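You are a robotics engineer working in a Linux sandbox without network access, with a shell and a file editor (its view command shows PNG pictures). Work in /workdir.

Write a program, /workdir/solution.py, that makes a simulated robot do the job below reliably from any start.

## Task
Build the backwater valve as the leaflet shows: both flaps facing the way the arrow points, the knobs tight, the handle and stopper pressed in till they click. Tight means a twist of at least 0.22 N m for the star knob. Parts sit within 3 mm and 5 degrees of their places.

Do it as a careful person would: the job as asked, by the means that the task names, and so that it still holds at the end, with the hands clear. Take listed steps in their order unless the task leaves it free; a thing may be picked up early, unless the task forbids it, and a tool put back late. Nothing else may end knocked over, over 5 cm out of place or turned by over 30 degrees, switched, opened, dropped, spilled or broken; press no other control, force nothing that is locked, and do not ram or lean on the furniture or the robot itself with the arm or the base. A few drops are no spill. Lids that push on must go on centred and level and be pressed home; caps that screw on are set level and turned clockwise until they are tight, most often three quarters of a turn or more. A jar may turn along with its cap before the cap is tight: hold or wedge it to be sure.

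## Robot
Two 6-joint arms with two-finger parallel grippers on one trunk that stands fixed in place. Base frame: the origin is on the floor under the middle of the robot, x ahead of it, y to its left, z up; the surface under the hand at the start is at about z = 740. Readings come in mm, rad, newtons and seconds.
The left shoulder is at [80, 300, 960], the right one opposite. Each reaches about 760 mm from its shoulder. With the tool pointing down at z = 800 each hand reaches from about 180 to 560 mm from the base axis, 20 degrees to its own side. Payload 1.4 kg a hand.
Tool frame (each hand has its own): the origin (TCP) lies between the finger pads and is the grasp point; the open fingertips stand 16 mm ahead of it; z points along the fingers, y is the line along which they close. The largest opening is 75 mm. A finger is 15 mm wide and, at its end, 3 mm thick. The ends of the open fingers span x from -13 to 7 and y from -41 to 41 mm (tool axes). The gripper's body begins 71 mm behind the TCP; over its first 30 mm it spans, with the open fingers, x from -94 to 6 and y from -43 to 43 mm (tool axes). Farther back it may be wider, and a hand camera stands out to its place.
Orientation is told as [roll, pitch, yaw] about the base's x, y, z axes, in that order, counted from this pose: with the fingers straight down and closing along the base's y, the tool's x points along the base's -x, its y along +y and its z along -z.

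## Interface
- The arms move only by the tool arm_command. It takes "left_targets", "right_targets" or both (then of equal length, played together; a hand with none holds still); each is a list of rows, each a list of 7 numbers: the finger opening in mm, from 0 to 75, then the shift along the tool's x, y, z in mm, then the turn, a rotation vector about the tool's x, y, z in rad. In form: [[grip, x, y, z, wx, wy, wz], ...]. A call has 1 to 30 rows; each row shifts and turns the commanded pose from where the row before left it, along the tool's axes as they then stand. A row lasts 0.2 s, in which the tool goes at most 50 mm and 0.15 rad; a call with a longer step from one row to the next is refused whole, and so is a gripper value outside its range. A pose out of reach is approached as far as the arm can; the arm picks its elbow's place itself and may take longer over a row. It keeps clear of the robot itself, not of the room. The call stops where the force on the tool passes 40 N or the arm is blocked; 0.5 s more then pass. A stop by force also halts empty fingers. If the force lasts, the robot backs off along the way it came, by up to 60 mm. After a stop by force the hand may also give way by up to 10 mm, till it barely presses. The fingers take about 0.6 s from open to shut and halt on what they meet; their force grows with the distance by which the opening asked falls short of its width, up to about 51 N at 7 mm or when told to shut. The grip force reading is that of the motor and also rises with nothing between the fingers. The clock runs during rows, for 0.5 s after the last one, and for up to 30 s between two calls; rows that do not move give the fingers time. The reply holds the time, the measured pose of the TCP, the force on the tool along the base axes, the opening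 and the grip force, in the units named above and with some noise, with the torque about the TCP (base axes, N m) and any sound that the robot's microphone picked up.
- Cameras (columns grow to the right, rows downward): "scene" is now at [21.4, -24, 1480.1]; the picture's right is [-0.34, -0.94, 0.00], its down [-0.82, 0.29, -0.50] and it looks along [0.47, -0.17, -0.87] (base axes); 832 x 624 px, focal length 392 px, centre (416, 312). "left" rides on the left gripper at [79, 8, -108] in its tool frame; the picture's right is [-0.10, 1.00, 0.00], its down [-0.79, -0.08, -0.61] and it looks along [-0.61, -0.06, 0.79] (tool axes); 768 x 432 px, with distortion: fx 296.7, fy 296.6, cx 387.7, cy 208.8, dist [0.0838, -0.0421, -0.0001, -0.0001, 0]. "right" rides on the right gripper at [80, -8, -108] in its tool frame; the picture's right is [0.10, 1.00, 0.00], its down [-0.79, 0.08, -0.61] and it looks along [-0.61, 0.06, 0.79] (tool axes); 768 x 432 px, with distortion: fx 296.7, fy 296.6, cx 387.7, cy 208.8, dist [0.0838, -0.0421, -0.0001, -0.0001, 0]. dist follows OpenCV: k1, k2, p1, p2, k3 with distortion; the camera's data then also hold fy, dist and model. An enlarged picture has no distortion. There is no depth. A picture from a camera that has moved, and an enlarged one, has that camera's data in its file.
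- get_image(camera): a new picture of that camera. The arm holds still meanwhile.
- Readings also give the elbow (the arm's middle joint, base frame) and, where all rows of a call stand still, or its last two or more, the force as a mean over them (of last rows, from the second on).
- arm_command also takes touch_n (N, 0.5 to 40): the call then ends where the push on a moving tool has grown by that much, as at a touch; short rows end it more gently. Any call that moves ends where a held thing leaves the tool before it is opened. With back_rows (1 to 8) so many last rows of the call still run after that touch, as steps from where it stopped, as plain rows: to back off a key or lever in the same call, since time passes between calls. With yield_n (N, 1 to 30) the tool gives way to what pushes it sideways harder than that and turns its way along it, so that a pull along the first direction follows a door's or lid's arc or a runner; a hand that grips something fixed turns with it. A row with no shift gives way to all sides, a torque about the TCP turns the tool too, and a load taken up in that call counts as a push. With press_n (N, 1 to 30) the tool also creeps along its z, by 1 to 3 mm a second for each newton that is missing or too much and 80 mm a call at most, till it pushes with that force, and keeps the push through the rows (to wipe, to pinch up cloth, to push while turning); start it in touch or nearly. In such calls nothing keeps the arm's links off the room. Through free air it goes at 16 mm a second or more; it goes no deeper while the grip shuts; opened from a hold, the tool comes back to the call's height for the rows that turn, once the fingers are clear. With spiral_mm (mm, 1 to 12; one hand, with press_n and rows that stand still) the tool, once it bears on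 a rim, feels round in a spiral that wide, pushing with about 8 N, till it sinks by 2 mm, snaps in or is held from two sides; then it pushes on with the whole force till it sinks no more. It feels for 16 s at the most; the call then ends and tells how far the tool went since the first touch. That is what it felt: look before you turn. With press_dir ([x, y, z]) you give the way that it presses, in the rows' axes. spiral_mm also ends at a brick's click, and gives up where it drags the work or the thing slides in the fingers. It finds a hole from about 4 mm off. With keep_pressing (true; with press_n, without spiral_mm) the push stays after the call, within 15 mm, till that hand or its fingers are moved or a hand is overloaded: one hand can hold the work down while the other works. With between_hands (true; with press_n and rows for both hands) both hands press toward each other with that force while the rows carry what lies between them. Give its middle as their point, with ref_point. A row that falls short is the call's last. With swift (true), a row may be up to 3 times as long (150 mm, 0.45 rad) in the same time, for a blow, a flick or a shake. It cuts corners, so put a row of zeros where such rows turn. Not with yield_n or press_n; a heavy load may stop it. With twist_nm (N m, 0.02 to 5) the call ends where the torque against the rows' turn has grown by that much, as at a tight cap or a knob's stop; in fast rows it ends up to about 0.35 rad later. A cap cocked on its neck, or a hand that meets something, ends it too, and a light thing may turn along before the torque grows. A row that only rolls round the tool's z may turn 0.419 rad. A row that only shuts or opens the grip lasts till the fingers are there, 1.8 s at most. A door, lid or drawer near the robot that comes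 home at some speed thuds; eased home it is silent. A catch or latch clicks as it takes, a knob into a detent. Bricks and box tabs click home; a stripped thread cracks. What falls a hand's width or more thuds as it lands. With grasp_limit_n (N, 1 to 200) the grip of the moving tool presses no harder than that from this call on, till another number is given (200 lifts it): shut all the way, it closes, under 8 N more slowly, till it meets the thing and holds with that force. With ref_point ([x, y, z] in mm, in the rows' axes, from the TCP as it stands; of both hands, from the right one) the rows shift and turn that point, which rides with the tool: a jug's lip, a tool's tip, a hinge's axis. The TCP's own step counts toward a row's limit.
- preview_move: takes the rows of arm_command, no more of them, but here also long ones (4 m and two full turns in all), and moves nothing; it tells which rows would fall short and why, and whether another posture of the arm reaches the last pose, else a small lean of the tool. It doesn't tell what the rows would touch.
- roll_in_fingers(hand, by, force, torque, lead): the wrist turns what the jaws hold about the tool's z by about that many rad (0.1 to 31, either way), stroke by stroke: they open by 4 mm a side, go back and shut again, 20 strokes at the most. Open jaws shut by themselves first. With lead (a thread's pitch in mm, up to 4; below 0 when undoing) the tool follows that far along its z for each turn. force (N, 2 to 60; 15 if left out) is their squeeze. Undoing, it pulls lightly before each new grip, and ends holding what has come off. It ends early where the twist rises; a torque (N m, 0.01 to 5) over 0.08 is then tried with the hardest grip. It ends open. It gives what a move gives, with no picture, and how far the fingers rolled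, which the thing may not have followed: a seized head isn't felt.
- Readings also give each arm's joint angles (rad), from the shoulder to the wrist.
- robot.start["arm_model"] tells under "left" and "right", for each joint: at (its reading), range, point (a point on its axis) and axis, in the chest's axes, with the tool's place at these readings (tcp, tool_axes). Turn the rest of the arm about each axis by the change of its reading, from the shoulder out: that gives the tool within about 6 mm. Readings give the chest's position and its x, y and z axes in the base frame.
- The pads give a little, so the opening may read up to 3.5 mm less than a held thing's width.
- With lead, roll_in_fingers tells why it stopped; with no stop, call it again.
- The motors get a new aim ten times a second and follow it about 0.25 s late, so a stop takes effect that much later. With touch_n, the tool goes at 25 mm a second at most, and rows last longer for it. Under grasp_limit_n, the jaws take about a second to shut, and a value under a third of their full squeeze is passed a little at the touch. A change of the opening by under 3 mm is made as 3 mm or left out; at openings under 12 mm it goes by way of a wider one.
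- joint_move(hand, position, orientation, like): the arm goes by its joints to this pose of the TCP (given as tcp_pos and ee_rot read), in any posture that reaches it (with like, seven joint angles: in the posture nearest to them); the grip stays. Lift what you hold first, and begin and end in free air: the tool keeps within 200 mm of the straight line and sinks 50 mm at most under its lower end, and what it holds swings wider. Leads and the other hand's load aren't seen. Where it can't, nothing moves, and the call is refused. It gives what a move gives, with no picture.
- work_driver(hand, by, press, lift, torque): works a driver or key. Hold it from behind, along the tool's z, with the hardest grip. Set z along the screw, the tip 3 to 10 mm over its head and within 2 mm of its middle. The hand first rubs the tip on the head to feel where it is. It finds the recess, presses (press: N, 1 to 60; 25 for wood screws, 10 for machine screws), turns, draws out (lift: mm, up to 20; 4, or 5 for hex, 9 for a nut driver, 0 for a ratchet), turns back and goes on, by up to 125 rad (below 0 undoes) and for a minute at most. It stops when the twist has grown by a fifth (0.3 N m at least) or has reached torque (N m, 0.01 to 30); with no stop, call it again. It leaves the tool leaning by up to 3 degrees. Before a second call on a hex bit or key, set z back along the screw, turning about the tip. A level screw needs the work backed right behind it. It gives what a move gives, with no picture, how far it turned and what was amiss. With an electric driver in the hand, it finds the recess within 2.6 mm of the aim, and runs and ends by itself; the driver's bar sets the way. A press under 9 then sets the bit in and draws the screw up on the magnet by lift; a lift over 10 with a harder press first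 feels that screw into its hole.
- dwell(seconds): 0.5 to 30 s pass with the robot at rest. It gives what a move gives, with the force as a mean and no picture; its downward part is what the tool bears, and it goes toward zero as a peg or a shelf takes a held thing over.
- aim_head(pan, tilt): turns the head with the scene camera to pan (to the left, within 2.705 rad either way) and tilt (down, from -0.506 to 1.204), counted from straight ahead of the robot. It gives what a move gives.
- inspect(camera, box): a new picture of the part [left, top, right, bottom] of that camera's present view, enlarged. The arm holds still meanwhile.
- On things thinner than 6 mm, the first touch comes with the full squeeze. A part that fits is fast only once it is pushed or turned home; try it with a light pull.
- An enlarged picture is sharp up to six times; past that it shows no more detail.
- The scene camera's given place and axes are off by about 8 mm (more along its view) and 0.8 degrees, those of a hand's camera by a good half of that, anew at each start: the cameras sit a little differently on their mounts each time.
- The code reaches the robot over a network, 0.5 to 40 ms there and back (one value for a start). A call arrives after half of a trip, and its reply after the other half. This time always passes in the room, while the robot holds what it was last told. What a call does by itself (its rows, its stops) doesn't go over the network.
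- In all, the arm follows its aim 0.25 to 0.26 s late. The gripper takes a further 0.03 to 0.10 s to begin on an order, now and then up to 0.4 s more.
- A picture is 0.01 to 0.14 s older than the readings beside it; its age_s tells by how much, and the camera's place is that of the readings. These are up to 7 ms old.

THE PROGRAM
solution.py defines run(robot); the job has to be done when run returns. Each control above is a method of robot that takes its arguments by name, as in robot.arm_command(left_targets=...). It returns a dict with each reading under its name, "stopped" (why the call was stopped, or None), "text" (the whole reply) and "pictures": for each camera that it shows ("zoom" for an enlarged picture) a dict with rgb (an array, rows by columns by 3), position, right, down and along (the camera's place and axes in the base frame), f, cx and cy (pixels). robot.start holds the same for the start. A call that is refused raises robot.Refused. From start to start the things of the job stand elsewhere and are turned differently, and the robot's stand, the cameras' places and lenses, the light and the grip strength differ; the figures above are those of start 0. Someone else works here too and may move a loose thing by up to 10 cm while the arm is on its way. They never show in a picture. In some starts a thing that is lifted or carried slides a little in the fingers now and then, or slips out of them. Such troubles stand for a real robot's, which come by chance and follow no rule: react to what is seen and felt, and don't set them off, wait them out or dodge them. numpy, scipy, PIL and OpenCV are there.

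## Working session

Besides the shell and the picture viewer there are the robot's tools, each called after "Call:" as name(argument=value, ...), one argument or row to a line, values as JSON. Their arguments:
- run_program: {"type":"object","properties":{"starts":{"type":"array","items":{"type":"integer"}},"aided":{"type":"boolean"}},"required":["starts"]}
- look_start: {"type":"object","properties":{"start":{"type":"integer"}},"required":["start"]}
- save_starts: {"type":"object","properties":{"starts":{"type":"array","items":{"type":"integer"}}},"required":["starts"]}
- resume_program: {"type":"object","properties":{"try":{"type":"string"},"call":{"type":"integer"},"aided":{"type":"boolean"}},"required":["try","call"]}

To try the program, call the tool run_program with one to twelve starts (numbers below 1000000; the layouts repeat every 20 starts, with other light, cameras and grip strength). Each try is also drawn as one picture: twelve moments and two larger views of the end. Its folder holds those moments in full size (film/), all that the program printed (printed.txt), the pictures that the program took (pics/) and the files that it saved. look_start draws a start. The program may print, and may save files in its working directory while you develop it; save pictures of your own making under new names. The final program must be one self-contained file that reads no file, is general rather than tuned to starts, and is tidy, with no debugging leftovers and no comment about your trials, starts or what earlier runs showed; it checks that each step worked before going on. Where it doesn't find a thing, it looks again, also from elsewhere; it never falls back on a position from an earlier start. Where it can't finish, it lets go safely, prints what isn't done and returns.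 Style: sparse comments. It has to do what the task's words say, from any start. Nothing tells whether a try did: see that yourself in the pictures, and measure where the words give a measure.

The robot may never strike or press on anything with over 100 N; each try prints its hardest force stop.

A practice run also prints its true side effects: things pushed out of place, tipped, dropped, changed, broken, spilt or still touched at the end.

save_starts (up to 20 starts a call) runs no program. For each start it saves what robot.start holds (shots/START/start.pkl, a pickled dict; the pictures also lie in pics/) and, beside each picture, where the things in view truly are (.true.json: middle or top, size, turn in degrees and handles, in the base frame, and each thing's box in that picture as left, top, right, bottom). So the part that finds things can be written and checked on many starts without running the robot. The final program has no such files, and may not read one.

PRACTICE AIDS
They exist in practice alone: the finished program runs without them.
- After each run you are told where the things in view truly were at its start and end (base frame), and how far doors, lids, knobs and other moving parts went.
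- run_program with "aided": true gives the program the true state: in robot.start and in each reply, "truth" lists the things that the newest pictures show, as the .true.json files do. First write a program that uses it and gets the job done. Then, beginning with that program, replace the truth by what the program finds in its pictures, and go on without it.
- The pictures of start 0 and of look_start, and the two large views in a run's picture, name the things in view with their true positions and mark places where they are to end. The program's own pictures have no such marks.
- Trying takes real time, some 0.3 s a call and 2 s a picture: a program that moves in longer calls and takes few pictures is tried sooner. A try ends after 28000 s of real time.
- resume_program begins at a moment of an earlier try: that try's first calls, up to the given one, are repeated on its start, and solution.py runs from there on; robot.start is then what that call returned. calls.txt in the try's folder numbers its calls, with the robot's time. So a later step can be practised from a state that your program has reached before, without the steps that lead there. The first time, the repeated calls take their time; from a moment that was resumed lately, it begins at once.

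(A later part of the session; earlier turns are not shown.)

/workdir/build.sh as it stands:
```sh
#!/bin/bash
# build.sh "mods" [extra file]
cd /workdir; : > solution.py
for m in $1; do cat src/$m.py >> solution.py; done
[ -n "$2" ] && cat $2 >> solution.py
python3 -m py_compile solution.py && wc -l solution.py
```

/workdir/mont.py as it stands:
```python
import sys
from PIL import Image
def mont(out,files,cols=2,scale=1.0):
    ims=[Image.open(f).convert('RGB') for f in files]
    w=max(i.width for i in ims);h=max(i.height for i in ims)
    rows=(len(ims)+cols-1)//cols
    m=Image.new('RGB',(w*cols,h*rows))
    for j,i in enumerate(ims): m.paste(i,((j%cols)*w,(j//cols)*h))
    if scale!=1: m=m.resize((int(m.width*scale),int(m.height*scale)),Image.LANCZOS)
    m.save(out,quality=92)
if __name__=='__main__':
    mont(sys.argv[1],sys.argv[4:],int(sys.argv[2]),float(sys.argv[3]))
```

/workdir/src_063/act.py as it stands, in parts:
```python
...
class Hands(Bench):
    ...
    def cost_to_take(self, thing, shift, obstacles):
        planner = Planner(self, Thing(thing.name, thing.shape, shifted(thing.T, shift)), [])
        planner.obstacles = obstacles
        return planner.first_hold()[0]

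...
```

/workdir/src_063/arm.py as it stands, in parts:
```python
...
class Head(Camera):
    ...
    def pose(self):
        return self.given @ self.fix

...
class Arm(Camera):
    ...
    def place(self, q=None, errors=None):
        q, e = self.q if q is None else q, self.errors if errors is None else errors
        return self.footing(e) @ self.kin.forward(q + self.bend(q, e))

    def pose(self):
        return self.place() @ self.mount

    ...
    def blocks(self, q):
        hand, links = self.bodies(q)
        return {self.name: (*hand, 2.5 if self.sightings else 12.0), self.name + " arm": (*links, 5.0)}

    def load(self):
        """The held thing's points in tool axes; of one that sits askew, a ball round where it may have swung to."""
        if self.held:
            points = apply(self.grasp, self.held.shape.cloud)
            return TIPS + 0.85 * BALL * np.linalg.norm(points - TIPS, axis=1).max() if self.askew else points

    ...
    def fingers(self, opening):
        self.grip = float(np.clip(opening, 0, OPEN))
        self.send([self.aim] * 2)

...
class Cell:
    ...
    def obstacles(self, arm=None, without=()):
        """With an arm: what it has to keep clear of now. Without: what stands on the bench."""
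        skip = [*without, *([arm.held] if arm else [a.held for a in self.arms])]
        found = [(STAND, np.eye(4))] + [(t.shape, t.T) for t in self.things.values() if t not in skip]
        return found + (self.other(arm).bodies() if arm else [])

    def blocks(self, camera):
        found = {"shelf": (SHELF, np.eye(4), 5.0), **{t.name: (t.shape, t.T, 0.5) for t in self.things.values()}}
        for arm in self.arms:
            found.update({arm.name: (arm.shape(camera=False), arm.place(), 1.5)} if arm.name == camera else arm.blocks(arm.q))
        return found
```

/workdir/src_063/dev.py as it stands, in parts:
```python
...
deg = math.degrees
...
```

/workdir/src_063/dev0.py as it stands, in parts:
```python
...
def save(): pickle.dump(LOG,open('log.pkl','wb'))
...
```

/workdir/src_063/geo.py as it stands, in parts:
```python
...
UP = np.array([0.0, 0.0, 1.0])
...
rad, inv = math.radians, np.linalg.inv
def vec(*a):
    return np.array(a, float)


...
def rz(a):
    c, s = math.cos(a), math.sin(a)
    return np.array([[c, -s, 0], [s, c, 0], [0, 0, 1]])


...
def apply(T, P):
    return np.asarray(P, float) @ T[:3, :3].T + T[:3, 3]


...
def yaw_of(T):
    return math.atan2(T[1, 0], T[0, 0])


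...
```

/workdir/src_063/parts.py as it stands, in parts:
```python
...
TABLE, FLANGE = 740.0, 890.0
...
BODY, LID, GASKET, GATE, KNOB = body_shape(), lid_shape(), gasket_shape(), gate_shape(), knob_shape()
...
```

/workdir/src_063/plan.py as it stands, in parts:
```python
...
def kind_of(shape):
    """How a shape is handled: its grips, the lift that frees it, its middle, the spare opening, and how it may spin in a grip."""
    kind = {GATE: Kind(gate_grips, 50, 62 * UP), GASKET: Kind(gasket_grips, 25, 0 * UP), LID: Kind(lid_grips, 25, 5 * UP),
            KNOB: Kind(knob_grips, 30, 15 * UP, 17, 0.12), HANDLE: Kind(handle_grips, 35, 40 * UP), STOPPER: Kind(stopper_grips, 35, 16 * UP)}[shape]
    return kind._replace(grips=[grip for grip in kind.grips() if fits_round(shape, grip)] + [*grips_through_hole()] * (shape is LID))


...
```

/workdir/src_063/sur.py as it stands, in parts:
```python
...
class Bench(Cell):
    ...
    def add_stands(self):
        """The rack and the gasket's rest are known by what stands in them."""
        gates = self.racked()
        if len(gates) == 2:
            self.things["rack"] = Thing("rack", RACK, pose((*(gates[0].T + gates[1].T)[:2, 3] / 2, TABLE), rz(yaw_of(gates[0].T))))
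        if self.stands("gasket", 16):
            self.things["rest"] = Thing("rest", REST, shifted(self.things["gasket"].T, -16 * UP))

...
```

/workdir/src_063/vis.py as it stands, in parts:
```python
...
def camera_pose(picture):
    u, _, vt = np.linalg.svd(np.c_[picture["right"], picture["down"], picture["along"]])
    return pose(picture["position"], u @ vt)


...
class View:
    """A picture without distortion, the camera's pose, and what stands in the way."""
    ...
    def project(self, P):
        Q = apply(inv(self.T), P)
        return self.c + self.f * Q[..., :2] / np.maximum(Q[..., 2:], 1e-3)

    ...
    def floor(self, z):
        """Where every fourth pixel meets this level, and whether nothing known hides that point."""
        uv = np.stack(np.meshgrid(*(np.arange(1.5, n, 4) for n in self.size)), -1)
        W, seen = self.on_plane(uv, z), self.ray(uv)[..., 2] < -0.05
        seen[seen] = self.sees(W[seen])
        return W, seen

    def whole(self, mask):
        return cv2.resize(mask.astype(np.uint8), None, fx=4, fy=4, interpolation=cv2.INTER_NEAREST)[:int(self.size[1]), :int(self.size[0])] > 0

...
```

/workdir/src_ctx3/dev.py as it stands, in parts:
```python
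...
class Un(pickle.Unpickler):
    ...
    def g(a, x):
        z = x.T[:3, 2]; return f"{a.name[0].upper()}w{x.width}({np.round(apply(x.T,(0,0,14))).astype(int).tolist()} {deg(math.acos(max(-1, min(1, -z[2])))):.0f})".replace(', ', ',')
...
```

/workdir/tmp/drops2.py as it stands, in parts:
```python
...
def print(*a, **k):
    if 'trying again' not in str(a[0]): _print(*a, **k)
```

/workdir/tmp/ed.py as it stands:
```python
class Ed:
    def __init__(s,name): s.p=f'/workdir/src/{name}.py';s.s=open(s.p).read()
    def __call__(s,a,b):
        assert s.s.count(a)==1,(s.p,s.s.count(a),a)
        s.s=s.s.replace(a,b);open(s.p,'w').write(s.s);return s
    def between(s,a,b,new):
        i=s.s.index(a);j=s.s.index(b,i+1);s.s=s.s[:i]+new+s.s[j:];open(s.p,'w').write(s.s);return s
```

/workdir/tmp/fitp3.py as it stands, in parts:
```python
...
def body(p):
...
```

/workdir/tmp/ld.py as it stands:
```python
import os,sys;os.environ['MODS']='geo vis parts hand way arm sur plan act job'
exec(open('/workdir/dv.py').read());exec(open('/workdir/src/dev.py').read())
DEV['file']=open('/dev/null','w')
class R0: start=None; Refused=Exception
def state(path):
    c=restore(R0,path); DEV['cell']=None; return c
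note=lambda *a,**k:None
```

```bash
cd /workdir; sed -n '178,270p' runs/064_start228/calls.txt | awk '{printf "%s %s %s; ", $1,$2,substr($4,1,3)}'; echo; ls runs/064_start228/pics | grep png | tr '\n' ' ' | tail -c 1500; echo; sed -n '437,530p' runs/048_start108/log.txt | cut -c1-170 | grep -v "review\|regard" ; sed -n '687,720p' runs/048_start108/log.txt | cut -c1-170 | grep -v "review\|regard"
```

```text
178 385.8 arm; 179 386.9 arm; 180 386.9 ins; 181 387.1 get; 182 387.3 get; 183 418.4 arm; 184 423.0 arm; 185 423.0 ins; 186 425.4 arm; 187 426.3 arm; 188 426.3 ins; 189 428.3 arm; 190 429.4 arm; 191 430.7 arm; 192 430.7 ins; 193 467.2 arm; 194 468.8 arm; 195 468.8 ins; 196 470.2 arm; 197 477.5 arm; 198 479.8 arm; 199 479.9 ins; 200 482.3 arm; 201 483.3 arm; 202 483.3 ins; 203 485.2 arm; 204 486.3 arm; 205 487.4 arm; 206 488.9 arm; 207 493.1 arm; 208 493.1 ins; 209 512.9 arm; 210 519.4 arm; 211 520.3 arm; 212 520.3 get; 213 521.5 arm; 214 523.8 arm; 215 528.3 arm; 216 529.6 arm; 217 531.9 arm; 218 531.9 ins; 219 543.8 arm; 220 548.3 arm; 221 548.3 get; 222 548.9 ins; 223 554.7 get; 224 563.1 arm; 225 566.6 arm; 226 577.7 arm; 227 579.0 arm; 228 579.1 get; 229 579.4 ins; 230 580.7 arm; 231 581.6 arm; 232 582.5 arm; 233 583.4 arm; 234 583.4 get; 235 583.8 ins; 236 585.1 arm; 237 586.0 arm; 238 586.0 get; 239 586.4 ins; 240 587.5 arm; 241 588.4 arm; 242 589.3 arm; 243 589.3 get; 244 589.7 ins; 245 590.8 arm; 246 591.8 arm; 247 592.7 arm; 248 593.6 arm; 249 594.5 arm; 250 595.7 arm; 251 597.0 arm; 252 597.9 arm; 253 597.9 get; 254 598.2 ins; 255 599.3 arm; 256 600.8 arm; 257 607.4 arm; 258 608.5 arm; 259 615.1 arm; 260 615.1 ins; 261 615.4 get; 262 615.4 get; 263 623.8 arm; 264 624.5 arm; 265 624.5 get; 266 624.7 ins; 267 635.8 arm; 268 636.5 arm; 269 637.8 arm; 270 642.7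 arm; 
om.png 027_zoom.png 028_zoom.png 030_zoom.png 033_zoom.png 035_zoom.png 038_zoom.png 040_zoom.png 044_zoom.png 046_zoom.png 052_zoom.png 053_zoom.png 056_zoom.png 058_zoom.png 061_zoom.png 063_zoom.png 066_zoom.png 068_zoom.png 071_zoom.png 075_right.png 076_zoom.png 079_scene.png 080_scene.png 084_zoom.png 087_zoom.png 093_zoom.png 097_zoom.png 102_zoom.png 105_zoom.png 120_zoom.png 121_zoom.png 124_zoom.png 125_zoom.png 127_zoom.png 128_zoom.png 140_zoom.png 141_zoom.png 148_zoom.png 149_scene.png 150_scene.png 153_zoom.png 157_zoom.png 163_zoom.png 167_zoom.png 171_zoom.png 173_zoom.png 186_zoom.png 187_zoom.png 191_zoom.png 192_zoom.png 194_zoom.png 195_zoom.png 204_zoom.png 205_zoom.png 212_zoom.png 213_scene.png 214_scene.png 218_zoom.png 221_zoom.png 225_zoom.png 229_zoom.png 233_zoom.png 236_zoom.png 243_zoom.png 248_right.png 254_zoom.png 258_scene.png 259_zoom.png 260_scene.png 265_right.png 266_zoom.png 271_right.png 272_zoom.png 276_right.png 277_zoom.png 281_right.png 282_zoom.png 291_right.png 292_zoom.png 298_zoom.png 299_scene.png 300_scene.png 303_left.png 304_zoom.png 309_right.png 312_right.png 318_right.png 323_right.png 324_zoom.png 325_zoom.png 329_right.png 330_zoom.png 331_zoom.png 336_right.png 337_zoom.png 338_zoom.png 345_right.png 346_zoom.png 347_zoom.png 352_zoom.png 353_scene.png 354_scene.png 355_scene.png 356_scene.png 357_scene.png 358_scene.png 359_scene.png 360_scene.png 361_scene.png 362_scene.png 363_scene.png 364_scene.png 365_scene.png 
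 220   544s   locate knob 1
 220   544s       route top 1069 ends 886 1069 hazard 2.8 max 10.2
 222   556s     R travel [ 0.  -0.3  1.7  1.2  0.   0. ] -> None | at [ 256.7 -255.3  196.7] lag [-1.7  1.3 -2.6] open 27.2 F [ 1.  1. -0.] Tq [ 0.06  0.02 -0.01] cpu 1.8
 222   556s     scan scene (leaflet lid knob 2 knob 3 knob 4 handle stopper block)
 223   556s       rummage knob 1 scene .
 225   556s       guesses KNOB . -> ()  
 225   556s     search (lid gasket steel gate black gate knob 1 knob 2 knob 3 knob 4)
 225   556s       uncover
 225   556s           route top 1064 ends 1061 1064 hazard 6.9 max 20.2
 227   574s         R travel [-0.9 -0.3  1.7  1.2  0.   0. ] 50 -> None | at [ 465.9 -355.6  202.7] lag [0.8 0.4 2.9] open 27.2 F [-0. -0. -1.] Tq [ 0.09 -0.01 -0.01] cpu
 227   574s         scan scene
 228   574s           rummage knob 1 scene .
 228   574s           guesses KNOB . -> ()  
 228   574s       `uncover -> True  cpu 2.1
 228   574s       uncover
 228   574s       `uncover -> False  
 228   574s       peer
 229   581s         L travel [0.27 0.58 1.14 1.34 0.35 1.5 ] 50 -> None | at [-440.2  -89.5   71.8] lag [1.  1.  1.7] open 48.0 F [1. 0. 1.] Tq [-0.02  0.    0.01] 
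 229   581s         scan left
 230   581s           rummage knob 1 left .
 230   581s           guesses KNOB . -> ()  
 230   581s       `peer -> True  
 230   581s       peer
 231   585s         L travel [-0.12  0.87  0.9   0.85  0.44  1.39] 50 -> None | at [-240.2   65.7   30.6] lag [-1.1 -0.3  0.8] open 48.0 F [-2.  0.  0.] Tq [0.03 0.   0.0
 231   585s         scan left
 232   585s           rummage knob 1 left .
 233   585s             ~ way KNOB sup 0.81 n 117 share [1.   0.99] <126.8,161.5,-150.3 y-95 t0>
 233   585s           `rummage -> knob 1  cpu 4.0
 233   585s       `peer -> True  cpu 4.6
 234   595s       L travel [ 1.2 -0.3  1.7  1.2  0.   0. ] -> None | at [-574.7 -411.   190.6] lag [ 0.6 -0.1 -1.6] open 48.0 F [-0.  0. -1.] Tq [ 0.03  0.03 -0.01] 
 234   595s         route top 1067 ends 1067 1064 hazard 7.0 max 20.4
 236   604s       R travel [ 0.  -0.3  1.7  1.2  0.   0. ] -> None | at [ 258.7 -254.4  196.9] lag [-0.8 -0.7 -2.2] open 27.2 F [-0.  0. -1.] Tq [0.08 0.03 0.02] 
 236   604s   `locate -> knob 1  cpu 19.1
 236   604s `fetch -> True  cpu 169.1
 236   604s fetch knob 1
 236   604s   locate gasket
 236   604s     scan scene (leaflet lid knob 1 knob 2 knob 3 knob 4 handle stopper)
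 237   604s     search (lid gasket steel gate black gate knob 1 knob 2 knob 3 knob 4)
 237   604s   `locate -> gasket  
 237   604s   PLAN gasket 5.1 cpu 0.1: put <128.5,184.3,-41.1 y146 t70>
 237   604s     route top 1061 ends 1061 897 hazard 2.6 max 9.9
 239   645s   R travel <5.5,166.7,102.3 y-167 t104> -> None | at [ 10.2 169.  102.4] lag [ 2.3 -4.6  0.2] open 27.2 F [-2. -1. -0.] Tq [ 0.03  0.01 -0.01] cpu 1.8
 240   645s   ~ set_by_valve BODY sup 0.00 n 0 moved [-0. -0.  0.  0.  0.  0.]
 241   646s   R glide <5.5,166.4,102.2 y-167 t104> 35 -> None | at [  9.3 169.1 103.1] lag [ 2.8 -3.7  0.9] open 27.2 F [-2. -1. -0.] Tq [0.04 0.03 0.  ] 
 242   648s   R glide <5.5,166.4,52.2 y-167 t104> 35 -> None | at [  9.3 169.5  56.5] lag [ 3.2 -3.7  4.3] open 27.2 F [-0.  0. -0.] Tq [0.03 0.05 0.  ] 
 243   651s   R glide <78.4,154.5,52.2 y-167 t104> 35 -> None | at [ 79.5 157.4  50.4] lag [ 2.8 -1.1 -1.7] open 27.2 F [ 1.  0. -1.] Tq [ 0.11  0.06 -0.03] 
 244   652s   R glide <58.6,157.7,52.2 y-167 t104> 35 -> None | at [ 61.4 160.8  54.6] lag [ 3.1 -2.8  2.4] open 27.2 F [-2. -1. -0.] Tq [ 0.03  0.02 -0.03] 
 245   655s   R glide <58.6,157.7,102.2 y-167 t104> 35 -> None | at [ 61.8 160.6 101.3] lag [ 2.9 -3.1 -0.9] open 27.2 F [-0.  0. -2.] Tq [ 0.08  0.02 -0.01] 
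 246   655s   locate knob 1
 246   655s       route top 1069 ends 891 1069 hazard 2.6 max 10.2
 248   666s     R travel [ 0.  -0.3  1.7  1.2  0.   0. ] -> None | at [ 255.  -255.9  197. ] lag [-2.3  2.9 -2.3] open 27.2 F [ 1.  1. -2.] Tq [0.06 0.02 0.  ] cpu 1.8
 248   666s     scan scene (leaflet lid knob 2 knob 3 knob 4 handle stopper block)
 249   666s       rummage knob 1 scene .
 252   666s         ~ way KNOB sup 0.86 n 156 share [1.   0.99] <166.8,148.0,-150.0 y-34 t0>
 252   666s       `rummage -> knob 1  cpu 10.2
 252   666s     search (lid gasket steel gate black gate knob 1 knob 2 knob 3 knob 4)
 252   666s   `locate -> knob 1  cpu 12.6
 252   666s `fetch -> True  cpu 58.9
 252   666s locate gasket <0.0,-0.0,0.0 y0 t0> [1.5  1.5  6.   0.02 0.02 0.01]
 252   666s   scan scene (leaflet lid knob 1 knob 2 knob 3 knob 4 handle stopper)
 328   804s === STEP knob 1
 328   804s locate knob 1 <-97.0,77.0,15.0 y0 t0> [1.5  1.5  6.   0.01 0.01 0.3 ]
 328   804s   scan scene (leaflet knob 1 knob 2 knob 3 knob 4 handle stopper block)
 329   804s   search (lid gasket steel gate black gate knob 1 knob 2 knob 3 knob 4)
 329   804s `locate -> knob 1  
 329   804s put knob 1 ((0.00 (<-97.0,77.0,40.0 y0 t0> <-97.0,77.0,24.0 y0 t0> <-97.0,77.0,18.0 y0 t0> <-97.0,77.0,11.0 y0 t0> <-97.0,77.0,11.0 y-9 t0> <-97.0,77.0,11.0 y
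 [ 0.  0. 12.]] 6
 329   804s   PLAN knob 1 3.3 cpu 2.4: (take right w37([0,2,12] 52)) (lay <-20.1,-119.3,-150.0 y-67 t0>) (take left w37([-2,0,12] 52)) put <-97.0,77.0,18.0 y-24 t0>
 329   804s   take knob 1 right w37([0,2,12] 52)
 329   804s     grab knob 1 right w37([0,2,12] 52)
 330   809s       R fingers 50.60 -> None | at [ 507.1 -425.8  199.4] lag [ 0.1 -1.6 -0.4] open 50.8 F [-0.  1. -0.] Tq [-0.02  0.02  0.01] 
 331   815s       R travel <190.6,119.9,-75.3 y-52 t128> -> None | at [192.  119.2 -75.1] lag [-0.6 -1.4  0.2] open 50.8 F [-2. -0.  0.] Tq [-0.01  0.03 -0.03] 
 332   815s         ~ spot KNOB sup 0.87 n 150 moved [-1.2  1.9 -0.   0.1 -0.2  0.7]
 332   815s       spot right knob 1 (8 8 4 0.05 0.05 0.10) -> <164.8,146.9,-150.0 y-33 t0>  
 333   817s       R glide <179.2,130.9,-106.7 y-51 t127> 60 touch_n=14 -> None | at [ 181.3  128.8 -106.9] lag [-2.2 -2.1 -0.2] open 50.8 F [-2.  0.  1.] Tq [ 0.   -0.01 
 335   819s       R settle <179.2,130.9,-106.7 y-51 t127> 1.20 -> 0.64 | at [ 179.4  131.4 -107.4] lag [ 0.3 -0.1 -0.3] open 50.8 F [ 3.  0. -1.] Tq [ 0.    0.05 -0.03] 
 336   819s         ~ spot KNOB sup 0.84 n 157 moved [-0.1 -1.3  0.8  0.4 -0.6  0.1]
 336   819s       spot right knob 1 (8 8 4 0.05 0.05 0.10) -> <166.0,147.0,-149.2 y-33 t1>  
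 337   821s       R glide <173.8,139.5,-128.5 y-51 t127> 25 touch_n=14 -> None | at [ 173.6  139.1 -128.2] lag [-0.4  0.1  0.3] open 50.8 F [-1.  0.  0.] Tq [-0.01  0.01 
 337   821s       R settle <173.8,139.5,-128.5 y-51 t127> 1.20 -> 0.48 | at [ 173.6  139.1 -128.2] lag [-0.2  0.1  0.1] open 50.8 F [-1.  0.  0.] Tq [-0.01  0.01  0.01] 
 338   822s         R fingers 0 -> None | at [ 173.2  139.2 -128.3] lag [-0.1  0.5  0. ] open 36.0 F [-3. -0.  1.] Tq [0.02 0.02 0.01] 
 338   822s       clasp right knob 1 w37([0,2,12] 52) -> None | at [ 173.2  139.2 -128.3] lag [-0.1  0.5  0. ] open 36.0 F [-3. -0.  1.] Tq [0.02 0.02 0.01] 
 338   822s     `grab -> True  
 339   824s     R glide <173.2,139.2,-98.3 y-51 t127> 50 -> None | at [ 172.9  139.8 -102.1] lag [ 0.6  0.3 -3.7] open 36.0 F [ 4.  1. -2.] Tq [ 0.03 -0.02 -0.01] 
 339   824s     R settle <173.2,139.2,-98.3 y-51 t127> 4 tries=2 -> 1.97 | at [ 172.9  139.8 -102.1] lag [ 0.3  0.2 -1.8] open 36.0 F [ 4.  1. -2.] Tq [ 0.03 -0.02 -0.01]
```

```bash
cd /workdir; cat > tmp/r1.py <<'E'
exec(open('/workdir/tmp/ld.py').read())
import time
c=state('runs/048_start108/state_327.pkl')
k=c.things['knob 1']; print(k.T[:3,3], c.body.T[:3,3], c.things['leaflet'].T[:3,3], deg(yaw_of(c.things['leaflet'].T)))
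off=c.body.T[:3,3]-vec(570,-41,0)
t=time.time()
for yaw in (-158,):
  for y in range(-143,-216,-8):
    row=[]
    for x in range(724,773,8):
        k.T=pose((x+off[0],y+off[1],k.T[2,3]),rz(rad(yaw)))
        row.append(c.cost_to_take(k,0*UP,c.obstacles(without=[k])))
    print(y,np.round(row,1),round(time.time()-t),flush=True)
E
timeout 500 python3 tmp/r1.py; python3 mont.py tmp/m.png 3 0.5 runs/064_start228/pics/{258_scene,259_zoom,260_scene,299_scene,353_scene}.png
```

```text
[ 716.87 -199.15  739.99] [568.14 -32.99 890.  ] [ 882.09 -367.23  740.79] -103.7959152041844
-143 [inf inf inf inf inf inf inf] 0
-151 [inf 14. inf inf inf inf inf] 1
-159 [ inf 13.1  3.2  inf  inf  inf  inf] 1
-167 [ inf 13.2  1.7  inf  inf  inf  inf] 2
-175 [inf 6.7 1.6 inf inf inf inf] 2
-183 [10.9  6.8  1.1  inf  inf  inf  inf] 3
-191 [1.3 0.8 1.  1.6 inf inf inf] 4
-199 [1.1 0.8 0.8 1.4 inf inf inf] 4
-207 [0.8 0.2 0.5 1.  inf inf inf] 5
-215 [0.7 0.2 0.4 0.9 inf inf inf] 5
```

View /workdir/tmp/m.png

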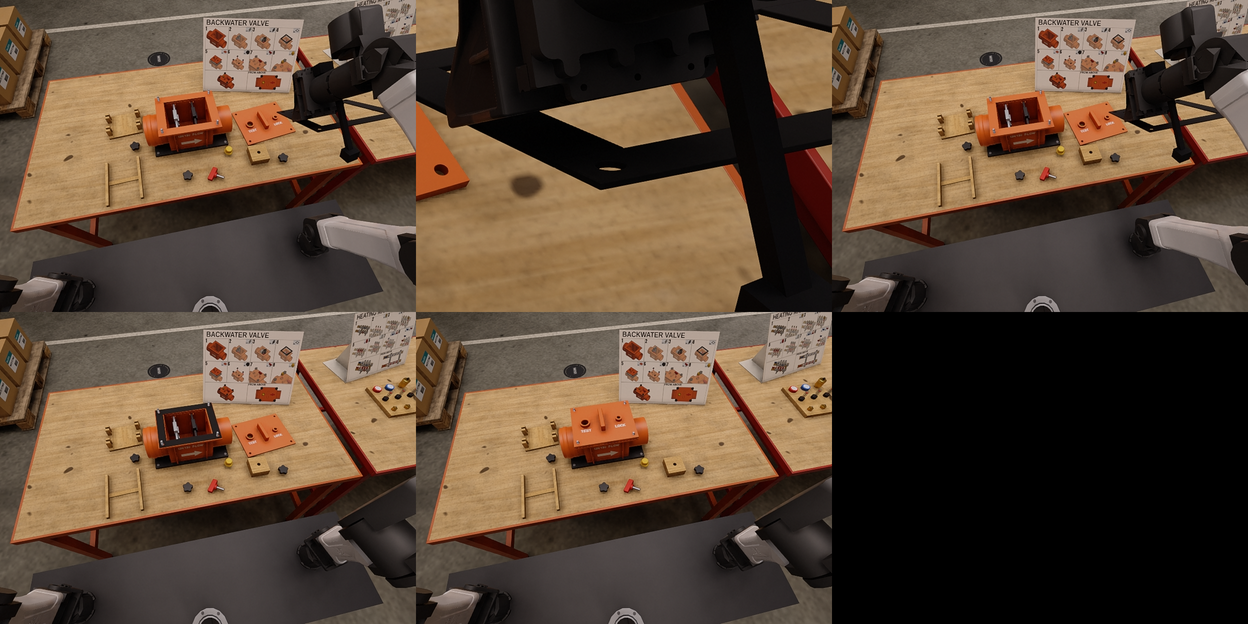

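```bash
cd /workdir; grep -n "def " src/sur.py | tr '\n' ' ' | sed 's/  */ /g'; echo; sed -n '/def rummage/,/def peer/p' src/sur.py; sed -n '/def confirm/,/^    def /p' src/sur.py | head -50
```

```text
8:def padded(view, mm): 15:def right_way_round(sort, fit, view): 24:def brightness(points, view): 29:def shows_hole(T, view): 35:def coloured(sort, T, view, share): 41: def __init__(self, robot): 45: def missing(self, names=SORTS): 48: def margin(self, P): 55: def hazard(self, P): 57: def by_body(P, within): 60: def out_of_reach(arm): 68: def traces(self, sort, view, mask): 77: def guesses(self, sort, view): 85: def racked(self): 88: def stands(self, name, level): 91: def beside(self, sort, view): 97: def confirm(self, name, sort, camera, guess): 106: def accept(self, name, fit, view, play): 117: def resting_gap(self, points): 120: def bedded(self, shape, fit, view): 127: def rummage(self, name, camera, wide): 142: def merit(fit): 155: def review(self, view, names): 164: def find(self, name, camera, view): 171: def scan(self, camera, doubted=()): 191: def tell_gates_apart(self): 202: def add_stands(self): 210: def forget_views(self): 215: def uncover(self): 217: def gain(arm, q): 230: def peer(self): 246: def search(self, names, by_hand=True): 253: def park(self): 257: def free_places(self, thing): 272: def stow(self): 280: def find_body(self): 303: def measure_bench(self, view, body): 311: def survey(self): 328: def viewpoints(self, arm, target, distances, slopes, obstacles, room=55.0, tries=4000): 339: def near_views(self, arm, target, nearest, slope, obstacles, room, count): 349: def body_views(self, arm, count): 360: def sight_body(self, arm, view, doubt): 369: def sight_fingers(self, arm, view): 379: def calibrate(self, arm): 
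    def rummage(self, name, camera, wide):
        """Looks for a fallen thing, any way up and also on others, where the bench is bare or the picture has changed."""
        sort, seen = SORTS[name], wide.whole(padded(wide, 3).floor(TABLE)[1])
        shape, size, new = sort.shape, math.dist(*sort.shape.bounds) / 2, seen
        tints = {GATE: ["grey"], KNOB: ["dark", "yellow"]}.get(shape, [sort.colour])
        if camera is self.head:
            unlike = [thing.name for thing in self.things.values() if thing.shape is not shape]
            new = (np.linalg.norm(wide.tone - self.before.tone, axis=2) > 0.2) & wide.whole(padded(wide.without(*unlike), 3).floor(TABLE)[1])
        found = widened((new | seen) & wide.colour(tints[0]), 1 + 2 * (shape is GASKET))
        for pixels, centre, _ in sorted(self.traces(sort, wide, found), key=lambda trace: -new[tuple(trace[0].T[::-1])].sum())[:3]:
            middles = [wide.on_plane(wide.project(centre), TABLE + z) for z in (25, 75, 150) if TABLE + z + size < wide.T[2, 3]]
            view, patch = camera.look(middles or centre, 1.5 * size), 0 * found
            patch[tuple(pixels.T[::-1])] = 1
            mask, core = (view.enlarged(wide, part) * np.any([*map(view.colour, tints)], 0) for part in (new | seen, patch))

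            def merit(fit):
                in_sight, on_mask = view.share(shape, fit.T, mask)
                return fit.support * min(1, in_sight / 0.3) + on_mask * (view.silhouette(shape, fit.T) & core).sum() / (core.sum() + 1)

            loose = sorted((fit for middle in middles for fit in tumble(shape, view, mask, middle, 5)), key=merit)[-5:]
            fits = [(merit(fit) + 0.08, fit) for fit in sweep(shape, sort.rests, view, widened(mask, 25), centre, 0.7 * size)]
            for fit in (self.bedded(shape, fit, view) for fit in loose):
                fits.append((merit(fit) - abs(self.resting_gap(apply(fit.T, shape.cloud))) / 30, fit))
            best, fit = max(fits, key=lambda option: option[0], default=(0, None))
            thing = best > 1.0 and self.accept(name, fit, view, FALLEN)
            if thing:
                return thing

    def review(self, view, names):
        """Forgets the things that should show in this view and don't."""
        for thing in [self.things[name] for name in names if name in self.things]:
            rest = view.without(thing.name)
            if padded(rest, 3).sees(apply(thing.T, thing.shape.cloud)).mean() > 0.6:
                fit = find_edges(thing.shape, thing.T, [rest], [4, 4, 1, 0.005, 0.005, 0.04], spacing=3)
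                if fit.support < 0.4 or not coloured(SORTS[thing.name], fit.T, rest, 0.45):
                    del self.things[thing.name]

    def find(self, name, camera, view):
        sort = SORTS[name]
        for guess in self.beside(sort, view) + self.guesses(sort, view)[:3]:
            thing = self.confirm(name, sort, camera, guess)
            if thing:
                return thing

    def scan(self, camera, doubted=()):
        """Looks for whatever is missing with this camera, from where it is."""
        view, barren = camera.look(), []
        self.review(view, doubted)
        new_gate = self.missing(GATES)
        for name in (name for name in self.missing() if not any(SORTS[name] is sort for sort in barren)):
            view.blocks = self.blocks(camera.name)
            thing = self.before and name in NEEDED and self.rummage(name, camera, view) or self.find(name, camera, view)
            if thing:
                self.things[name] = thing
            else:
                barren.append(SORTS[name])
        if new_gate and all(name in self.things and self.things[name].view for name in GATES):
            self.tell_gates_apart()
        self.add_stands()
        view.blocks = self.blocks(camera.name)
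        self.unseen = self.unseen[~padded(view, 12).sees(self.unseen) | ~view.inside(view.project(self.unseen), 20)]
        for thing in self.things.values():
            self.unseen = self.unseen[thing.shape.distance(apply(inv(thing.T), self.unseen)) > 15]

    def tell_gates_apart(self):
        """Judges each gate again, with the other known to stand in the way; the lighter one is the steel one."""
        gates, found = [self.things[name] for name in GATES], []
        for gate, other in (gates, gates[::-1]):
            view = gate.view.without(*GATES)
            view.blocks[other.name] = (GATE, other.T, 0.5)
            T = right_way_round(GATE_SORT, Fit(gate.T), view).T
            found.append((brightness(apply(T, GATE.cloud), view), T, gate.view))
        for gate, (_, T, view) in zip(gates, sorted(found, key=lambda f: -f[0])):
            gate.T, gate.view = T, view

    def add_stands(self):
        """The rack and the gasket's rest are known by what stands in them."""
        gates = self.racked()
        if len(gates) == 2:
            self.things["rack"] = Thing("rack", RACK, pose((*(gates[0].T + gates[1].T)[:2, 3] / 2, TABLE), rz(yaw_of(gates[0].T))))
        if self.stands("gasket", 16):
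            self.things["rest"] = Thing("rest", REST, shifted(self.things["gasket"].T, -16 * UP))

    def forget_views(self):
        T, half = self.top
        cells = apply(T, [(x, y, 12) for x, y in itertools.product(*(np.arange(25 - h, h - 20, 25) for h in half))])
        self.unseen = cells[np.min([np.linalg.norm((cells - arm.kin.base)[:, :2], axis=1) for arm in self.arms], 0) < 780]

    def uncover(self):
        """Swings an arm, high up, out of the head's way to what it has not seen; tells whether that was worth it."""
        def gain(arm, q):
            view = self.head.sight()
            view.blocks.update(arm.blocks(q))
            return padded(view, 12).sees(self.unseen).sum()

        options = [(arm, arm.folded(outward, forward)) for arm in self.arms for outward in (-0.1, 0.4, 0.9, 1.4, 1.9) for forward in (0, 0.7)]
        arm, q = max(options, key=lambda option: gain(*option))
        if gain(arm, q) < 8:
            return False
        arm.travel(q, 50)
        self.scan(self.head)
        return True

    def peer(self):
    def confirm(self, name, sort, camera, guess):
        """Takes a close look at a guess; returns the thing if it is there."""
        thing = Thing(name, sort.shape, guess.T)
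        view = camera.look(thing.corners(), 25)
        fits = sweep(sort.shape, sort.rests, view, view.whole(view.floor(TABLE)[1]), thing.middle(), 22)
        fits.append(fit_edges(sort.shape, guess.T, [view], AT_REST, 12, thing.middle(), spacing=3))
        fit = max(fits, key=lambda f: f.support + 0.7 * view.overlap(sort.shape, f.T, sort.colour, thing.middle()))
        return self.accept(name, fit, view, ON_BENCH)

    def accept(self, name, fit, view, play):
```

```bash
cd /workdir; sed -n '/^class Camera/,/^class Arm/p' src/arm.py | head -120; grep -n "def blockers\|def blocks\|def obstacles" -A16 src/arm.py src/sur.py | head -70; cat runs/064_start228/pics/259_zoom.json; cat runs/064_start228/pics/304_zoom.json
```

```text
class Camera:
    def __init__(self, cell, name):
        self.cell, self.name = cell, name
        self.wide = cell.robot.start["pictures"][name]

    def sight(self, T=None):
        """An empty view from where the camera is, or from T."""
        view = copy.copy(self.blank)
        view.T, view.blocks = self.pose() if T is None else T, self.cell.blocks(self.name)
        return view

    def blank(self):
        return View(self.wide)

    def look(self, points=None, margin=0.0):
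        """A new picture: the whole, or the part that holds the points and a margin (mm) round them."""
        box = None if points is None else self.box(np.atleast_2d(points), margin)
        if box is None:
            picture = self.cell.call("get_image", camera=self.name)["pictures"][self.name]
        else:
            picture = self.cell.call("inspect", camera=self.name, box=box)["pictures"]["zoom"]
        view = View(picture, self.pose())
        view.blocks = self.cell.blocks(self.name)
        return view

    def box(self, points, margin):
        view = self.sight()
        depth = apply(inv(view.T), points)[:, 2:]
        if depth.min() < 30:
            return None
        uv, pad = view.project(points), margin * view.f / depth
        low, high = np.clip((uv - pad).min(0), 0, view.size), np.clip((uv + pad).max(0), 0, view.size)
        share = max(((high - low) / view.size).max(), 1 / 6, view.f / depth.mean() / SHARPEST)
        if share > 0.85:
            return None
        size = np.round(view.size * share)
        corner = np.round(np.clip((low + high - size) / 2, 0, view.size - size))
        return [int(v) for v in (*corner, *(corner + size))]


class Head(Camera):
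    def __init__(self, cell):
        super().__init__(cell, "scene")
        self.given, self.fix = camera_pose(self.wide), np.eye(4)
        self.home = self.angles = tuple(cell.robot.start["head pan, tilt"])

    def pose(self):
        return self.given @ self.fix

    def turn(self, pan, tilt):
        if (pan, tilt) != self.angles:
            self.cell.call("aim_head", pan=float(pan), tilt=float(tilt))
            self.angles = (pan, tilt)
            self.given = camera_pose(self.cell.call("get_image", camera="scene")["pictures"]["scene"])


class Arm(Camera):
src/arm.py:197:    def blocks(self, q):
src/arm.py-198-        hand, links = self.bodies(q)
src/arm.py-199-        return {self.name: (*hand, 2.5 if self.sightings else 12.0), self.name + " arm": (*links, 5.0)}
src/arm.py-200-
src/arm.py-201-    def load(self):
src/arm.py-202-        """The held thing's points in tool axes; of one that sits askew, a ball round where it may have swung to."""
src/arm.py-203-        if self.held:
src/arm.py-204-            points = apply(self.grasp, self.held.shape.cloud)
src/arm.py-205-            return TIPS + 0.85 * BALL * np.linalg.norm(points - TIPS, axis=1).max() if self.askew else points
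src/arm.py-206-
src/arm.py-207-    def room(self, q, obstacles, opening=None, load=None):
src/arm.py-208-        """How far the arm, its hand and a load (points in tool axes) stay from the obstacles and the table."""
src/arm.py-209-        hand, balls = self.shape(opening).cloud, link_balls(self.links(q))
src/arm.py-210-        points = np.r_[apply(self.place(q), hand if load is None else np.r_[hand, load]), balls[:, :3]]
src/arm.py-211-        radius = np.r_[np.zeros(len(points) - len(balls)), balls[:, 3]]
src/arm.py-212-        return min([(points[:, 2] - radius).min() - TABLE] +
src/arm.py-213-                   [shape.clearance(apply(inv(T), points), radius) for shape, T in obstacles])
--
src/arm.py:348:    def obstacles(self, arm=None, without=()):
src/arm.py-349-        """With an arm: what it has to keep clear of now. Without: what stands on the bench."""
src/arm.py-350-        skip = [*without, *([arm.held] if arm else [a.held for a in self.arms])]
src/arm.py-351-        found = [(STAND, np.eye(4))] + [(t.shape, t.T) for t in self.things.values() if t not in skip]
src/arm.py-352-        return found + (self.other(arm).bodies() if arm else [])
src/arm.py-353-
src/arm.py:354:    def blocks(self, camera):
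src/arm.py-355-        found = {"shelf": (SHELF, np.eye(4), 5.0), **{t.name: (t.shape, t.T, 0.5) for t in self.things.values()}}
src/arm.py-356-        for arm in self.arms:
src/arm.py-357-            found.update({arm.name: (arm.shape(camera=False), arm.place(), 1.5)} if arm.name == camera else arm.blocks(arm.q))
src/arm.py-358-        return found
{"position": [25.7, -13.9, 1481.6], "right": [-0.1899, -0.9818, 0.0], "down": [-0.8425, 0.163, -0.5134], "along": [0.5041, -0.0975, -0.8581], "f": 2562.5, "cx": -945.7, "cy": 659.2, "age_s": 0.025}{"position": [639.8, 279.9, 987.8], "right": [0.8318, 0.0317, 0.5541], "down": [-0.4878, -0.4343, 0.7572], "along": [0.2647, -0.9002, -0.3458], "f": 1071.8, "cx": 461.7, "cy": 304.4, "age_s": 0.019}
```

```bash
cd /workdir; sed -n '36,126p' src/sur.py; sed -n '230,256p' src/sur.py
```

```text
    painted = 0.75 if sort.shape is HANDLE else 1.0
    return sort.colour == "other" or view.share(sort.shape, T, view.colour(sort.colour))[1] > share * painted


class Bench(Cell):
    def __init__(self, robot):
        super().__init__(robot)
        self.body = self.top = self.unseen = self.before = None

    def missing(self, names=SORTS):
        return [name for name in names if name not in self.things]

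    def margin(self, P):
        """How far points lie inside the bench's edge."""
        if self.top is None:
            return np.full(np.shape(P)[:-1], np.inf)
        T, half = self.top
        return (half - np.abs(apply(inv(T), P)[..., :2])).min(-1)

    def hazard(self, P):
        """How bad a fall from these points would be: the higher the worse, and worse by the edge, out of reach, by or behind the body."""
        def by_body(P, within):
            return np.clip(1 - (np.abs(apply(inv(self.body.T), P)[..., :2]) - (150, 90)).max(-1) / within, 0, 1)

        def out_of_reach(arm):
            way = (arm.kin.base - P) * (1, 1, 0)
            far = np.linalg.norm(way, axis=-1)
            return np.clip(far / 100 - 5, 0, 2) + by_body(P + 150 * way / far[..., None], 30)

        fall, by_edge = np.maximum(P[..., 2] - TABLE, 0) / 130, np.clip((110 - self.margin(P)) / 35, 0, 5)
        return fall ** 2 + (by_body(P, 70) + np.minimum(*map(out_of_reach, self.arms)) + by_edge) * (0.3 + fall)

    def traces(self, sort, view, mask):
        """The mask's patches on the bench that have about the sort's size, each with its place and radius."""
        level = apply(sort.rests[0][0], sum(sort.shape.bounds) / 2)[2]
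        for pixels in patches(mask & view.whole(self.margin(view.floor(level)[0]) > 15)):
            W = view.on_plane(pixels, level)
            centre = (W.min(0) + W.max(0)) / 2
            if 0.15 < len(pixels) / view.pixels(centre, 1.0) ** 2 / sort.area < 6 and np.linalg.norm(centre[:2]) < 1300:
                yield pixels, centre, np.ptp(W, axis=0).max() / 2

    def guesses(self, sort, view):
        """Fits of the sort to the patches of its colour that nothing known explains, the best first."""
        seen, size, fits = view.whole(padded(view, 3).floor(TABLE)[1]), np.ptp(sort.shape.bounds, axis=0).max() / 2, []
        for _, centre, extent in self.traces(sort, view, view.colour(sort.colour) & seen):
            radius = min(abs(extent - size) + 0.5 * size + 5, 220)
            fits += sweep(sort.shape, sort.rests, view, seen, centre, radius, 4)[:1 + (sort is GATE_SORT)]
        return sorted((fit for fit in fits if fit.support > 0.3), key=lambda fit: -fit.support * fit.count / (fit.count + 5))

    def racked(self):
        return [self.things[name] for name in GATES if self.stands(name, 10)]

    def stands(self, name, level):
        return name in self.things and abs(self.things[name].T[2, 3] - TABLE - level) < 5 and tilt_of(self.things[name].T) < 0.1

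    def beside(self, sort, view):
        """Steel mirrors the bench and may show no colour of its own, so the rack's other slot is always worth a look."""
        places = [gate.T @ pose((x, 0, 0)) for gate in self.racked() for x in (-70, 70) if sort is GATE_SORT]
        fits = [fit_edges(GATE, T, [view], AT_REST, 5, spacing=3) for T in places]
        return sorted((fit for fit in fits if fit.count > 30), key=lambda fit: -fit.support)

    def confirm(self, name, sort, camera, guess):
        """Takes a close look at a guess; returns the thing if it is there."""
        thing = Thing(name, sort.shape, guess.T)
        view = camera.look(thing.corners(), 25)
        fits = sweep(sort.shape, sort.rests, view, view.whole(view.floor(TABLE)[1]), thing.middle(), 22)
        fits.append(fit_edges(sort.shape, guess.T, [view], AT_REST, 12, thing.middle(), spacing=3))
        fit = max(fits, key=lambda f: f.support + 0.7 * view.overlap(sort.shape, f.T, sort.colour, thing.middle()))
        return self.accept(name, fit, view, ON_BENCH)

    def accept(self, name, fit, view, play):
        sort = SORTS[name]
        fit = right_way_round(sort, fit, view)
        thing = Thing(name, sort.shape, fit.T @ pose(3 * UP, rx(math.pi)) if sort.shape is GASKET and fit.T[2, 2] < 0 else fit.T, play)
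        thing.view, points = view if sort is GATE_SORT else None, apply(fit.T, sort.shape.cloud)
        clash = any(t.shape.clearance(apply(inv(t.T), points)) < -4 + 2 * (t.shape is sort.shape)
                    for t in self.things.values() if t.shape not in (RACK, REST))
        like = shows_hole(fit.T, view) if sort.shape is BLOCK else coloured(sort, fit.T, view, 0.5)
        if fit.support > sort.support and fit.count > 40 and view.sees(points).mean() > 0.3 and like and not clash:
            return thing

    def resting_gap(self, points):
        return min(points[:, 2].min() - TABLE, *(shape.clearance(apply(inv(T), points), within=20) for shape, T in self.obstacles()))

    def bedded(self, shape, fit, view):
        """The fit, moved along the line of sight until it lies on the bench or on something known."""
        ray, points = unit(fit.centre - view.T[:3, 3]), apply(fit.T, shape.cloud)
        by = min(range(-60, 61, 2), key=lambda by: abs(self.resting_gap(points + by * ray)) + abs(by) * math.dist(*shape.bounds) / 800)
        loose = np.linalg.inv(np.diag([9, 9, 0.2, 0.01, 0.01, 0.01]))
        return fit_edges(shape, shifted(fit.T, by * ray), [view], loose, 8, fit.centre + by * ray, spacing=3)

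    def peer(self):
        """Looks with a hand's camera where no camera has seen the bench yet; tells whether there was such a view."""
        options = []
        for target in self.rng.permutation(self.unseen)[:10]:
            for arm in (arm for arm in self.arms if not arm.held):
                for q in itertools.islice(self.viewpoints(arm, target, (260, 420), (0.6, 1), self.obstacles(arm), 55, 600), 4):
                    view = arm.sight(arm.place(q) @ arm.mount)
                    view.blocks[arm.name] = (arm.shape(camera=False), arm.place(q), 1.5)
                    near = np.linalg.norm(self.unseen - view.T[:3, 3], axis=1) < 520
                    options.append(((padded(view, 12).sees(self.unseen) & view.inside(view.project(self.unseen), 30) & near).sum(), arm, q))
        gain, arm, q = max(options, key=lambda option: option[0], default=(0, None, None))
        if gain:
            arm.travel(q, 50)
            self.scan(arm)
        return gain > 0

    def search(self, names, by_hand=True):
        for look, tries in ((self.uncover, 3), (self.peer, 8 * by_hand)):
            for _ in range(tries):
                if not self.missing(names) or not look():
                    break
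        self.park()

    def park(self):
        for arm in self.arms:
            arm.retire()
```

```bash
cd /workdir; md5sum solution.py final_063.py; sed -n '8,13p' src/sur.py; grep -n "def without" -A8 src/vis.py; grep -n "def sees" -A22 src/vis.py; grep -n "def whole" -A8 src/vis.py; grep -n "def held\|def T\b\|held.T =" src/*.py
```

```text
00a70b84b947404c23270f3b115ce85e  solution.py
00a70b84b947404c23270f3b115ce85e  final_063.py
def padded(view, mm):
    """The view with what stands in its way made larger."""
    view = copy.copy(view)
    view.blocks = {name: (shape, T, grow + mm) for name, (shape, T, grow) in view.blocks.items()}
    return view

198:    def without(self, *names):
199-        view = copy.copy(self)
200-        view.blocks = {name: block for name, block in self.blocks.items() if name not in names}
201-        return view
202-
203-    def project(self, P):
204-        Q = apply(inv(self.T), P)
205-        return self.c + self.f * Q[..., :2] / np.maximum(Q[..., 2:], 1e-3)
206-
218:    def sees(self, P):
219-        uv = self.project(P)
220-        ok = self.inside(uv) & (apply(inv(self.T), P)[:, 2] > 15)
221-        ok[ok] = self.free[uv[ok, 1].astype(int), uv[ok, 0].astype(int)]
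222-        for shape, T, grow in self.blocks.values():
223-            ok[ok] = ~shape.hides(apply(inv(T), P[ok]), apply(inv(T), self.T[:3, 3]), grow)
224-        return ok
225-
226-    def edges_of(self, shape, T, spacing=5.0):
227-        P, D = shape.samples(apply(inv(T), self.T[:3, 3]), spacing / self.f)
228-        W = apply(T, P)
229-        ok = self.sees(W)
230-        P, W, D = P[ok], W[ok], D[ok] @ T[:3, :3].T
231-        uv = self.project(W)
232-        along = self.project(W + 0.1 * D) - uv
233-        along /= np.linalg.norm(along, axis=1)[:, None] + 1e-12
234-        return P, uv, along[:, ::-1] * (1, -1)
235-
236-    def pixels(self, point, mm):
237-        return mm * self.f / np.linalg.norm(point - self.T[:3, 3])
238-
239-    def doubt(self, W):
240-        """Variance (px) to give each edge point for the errors that neighbouring points share."""
305:    def whole(self, mask):
306-        return cv2.resize(mask.astype(np.uint8), None, fx=4, fy=4, interpolation=cv2.INTER_NEAREST)[:int(self.size[1]), :int(self.size[0])] > 0
307-
308-    def contrast(self, uv, normal, reach):
309-        """Colour change across each edge point, at whole pixel offsets from -reach to reach."""
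310-        line = uv[:, None] + normal[:, None] * np.arange(-reach - 1, reach + 2)[None, :, None]
311-        side = (normal[:, ::-1] * (1, -1))[:, None]
312-        tone = sum(self.pick(self.tone, line + side * s) for s in (-1.5, 0, 1.5)) / 3
313-        return np.linalg.norm(tone[:, 2:] - tone[:, :-2], axis=2)
src/arm.py:342:                arm.held.T = arm.place() @ arm.grasp
```

```bash
cd /workdir; cat > tmp/ed64.py <<'E'
exec(open('/workdir/tmp/ed.py').read())
e=Ed('sur')
e('''    def scan(self, camera, doubted=()):
''','''    def in_the_way(self, camera):
        """What hides the bench from a search; a held thing gets a wide berth, as it may have swung in the fingers."""
        return {**self.blocks(camera.name), **{arm.held.name: (arm.held.shape, arm.held.T, 50.0) for arm in self.arms if arm.held}}

    def scan(self, camera, doubted=()):
''')
e('''            view.blocks = self.blocks(camera.name)
            thing = self.before''','''            view.blocks = self.in_the_way(camera)
            thing = self.before''')
e('''        self.add_stands()
        view.blocks = self.blocks(camera.name)
''','''        self.add_stands()
        view.blocks = self.in_the_way(camera)
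''')
e=Ed('plan')
e('swivel = 6 * math.cos(yaw) ** 4','swivel = 12 * math.cos(yaw) ** 2')
E
python3 tmp/ed64.py; diff -r src src_063 | grep -c '^[<>]'
cat > tmp/r2.py <<'E'
exec(open('/workdir/tmp/ld.py').read())
import json
from PIL import Image
c=state('runs/048_start108/state_183.pkl')
arm=c.arms[1]; g=c.things['gasket']
def pic(n):
    d=json.load(open(f'runs/064_start228/pics/{n}.json')); d['rgb']=np.array(Image.open(f'runs/064_start228/pics/{n}.png').convert('RGB')); return d
d=pic('258_scene'); v=View(d,camera_pose(d))
arm.q=vec(0,-0.3,1.7,1.2,0,0); arm.held=g
outs=[]
grips=[x for x in kind_of(GASKET).grips if abs(apply(x.T,(0,0,14))[0]-96)<1 and abs(deg(math.acos(-x.T[2,2]))-45)<1 and abs(abs(apply(x.T,(0,0,14))[1])-40)<1 and x.cost<2.5]
for x in grips:
    g.T=arm.place(arm.q)@inv(x.T)
    im=d['rgb'].copy()
    v.blocks={'gasket':c.in_the_way(c.head)['gasket']}
    hid=~v.whole(v.floor(TABLE)[1])
    im[hid]=(0.6*im[hid]+(0,0,100)).astype(np.uint8)
    for u,w in v.project(apply(g.T,GASKET.cloud)).astype(int):
        if 0<=u<832 and 0<=w<624: im[w,u]=(0,255,0)
    outs.append(im[80:420,480:832])
Image.fromarray(np.hstack(outs)).save('tmp/m.png'); print(len(grips))
E
timeout 120 python3 tmp/r2.py
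```

```text
10
4
```

View /workdir/tmp/m.png

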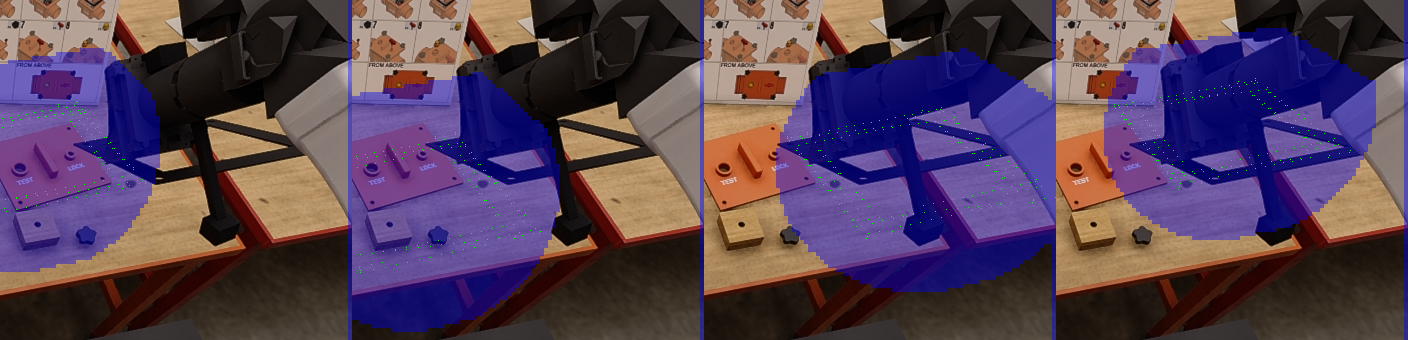

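```bash
cd /workdir; ./build.sh "geo vis parts hand way arm sur plan act job"; cp solution.py final_065.py; rm -rf src_065; cp -r src src_065; diff final_063.py solution.py; python3 -c "import solution; print('ok')"; grep -c "open(\|pickle\|DEV" solution.py
```

```text
2963 solution.py
1539a1540,1543
>     def in_the_way(self, camera):
>         """What hides the bench from a search; a held thing gets a wide berth, as it may have swung in the fingers."""
>         return {**self.blocks(camera.name), **{arm.held.name: (arm.held.shape, arm.held.T, 50.0) for arm in self.arms if arm.held}}
> 
1546c1550
<             view.blocks = self.blocks(camera.name)
---
>             view.blocks = self.in_the_way(camera)
1555c1559
<         view.blocks = self.blocks(camera.name)
---
>         view.blocks = self.in_the_way(camera)
1814c1818
<         swivel = 6 * math.cos(yaw) ** 4
---
>         swivel = 12 * math.cos(yaw) ** 2
ok
0
```

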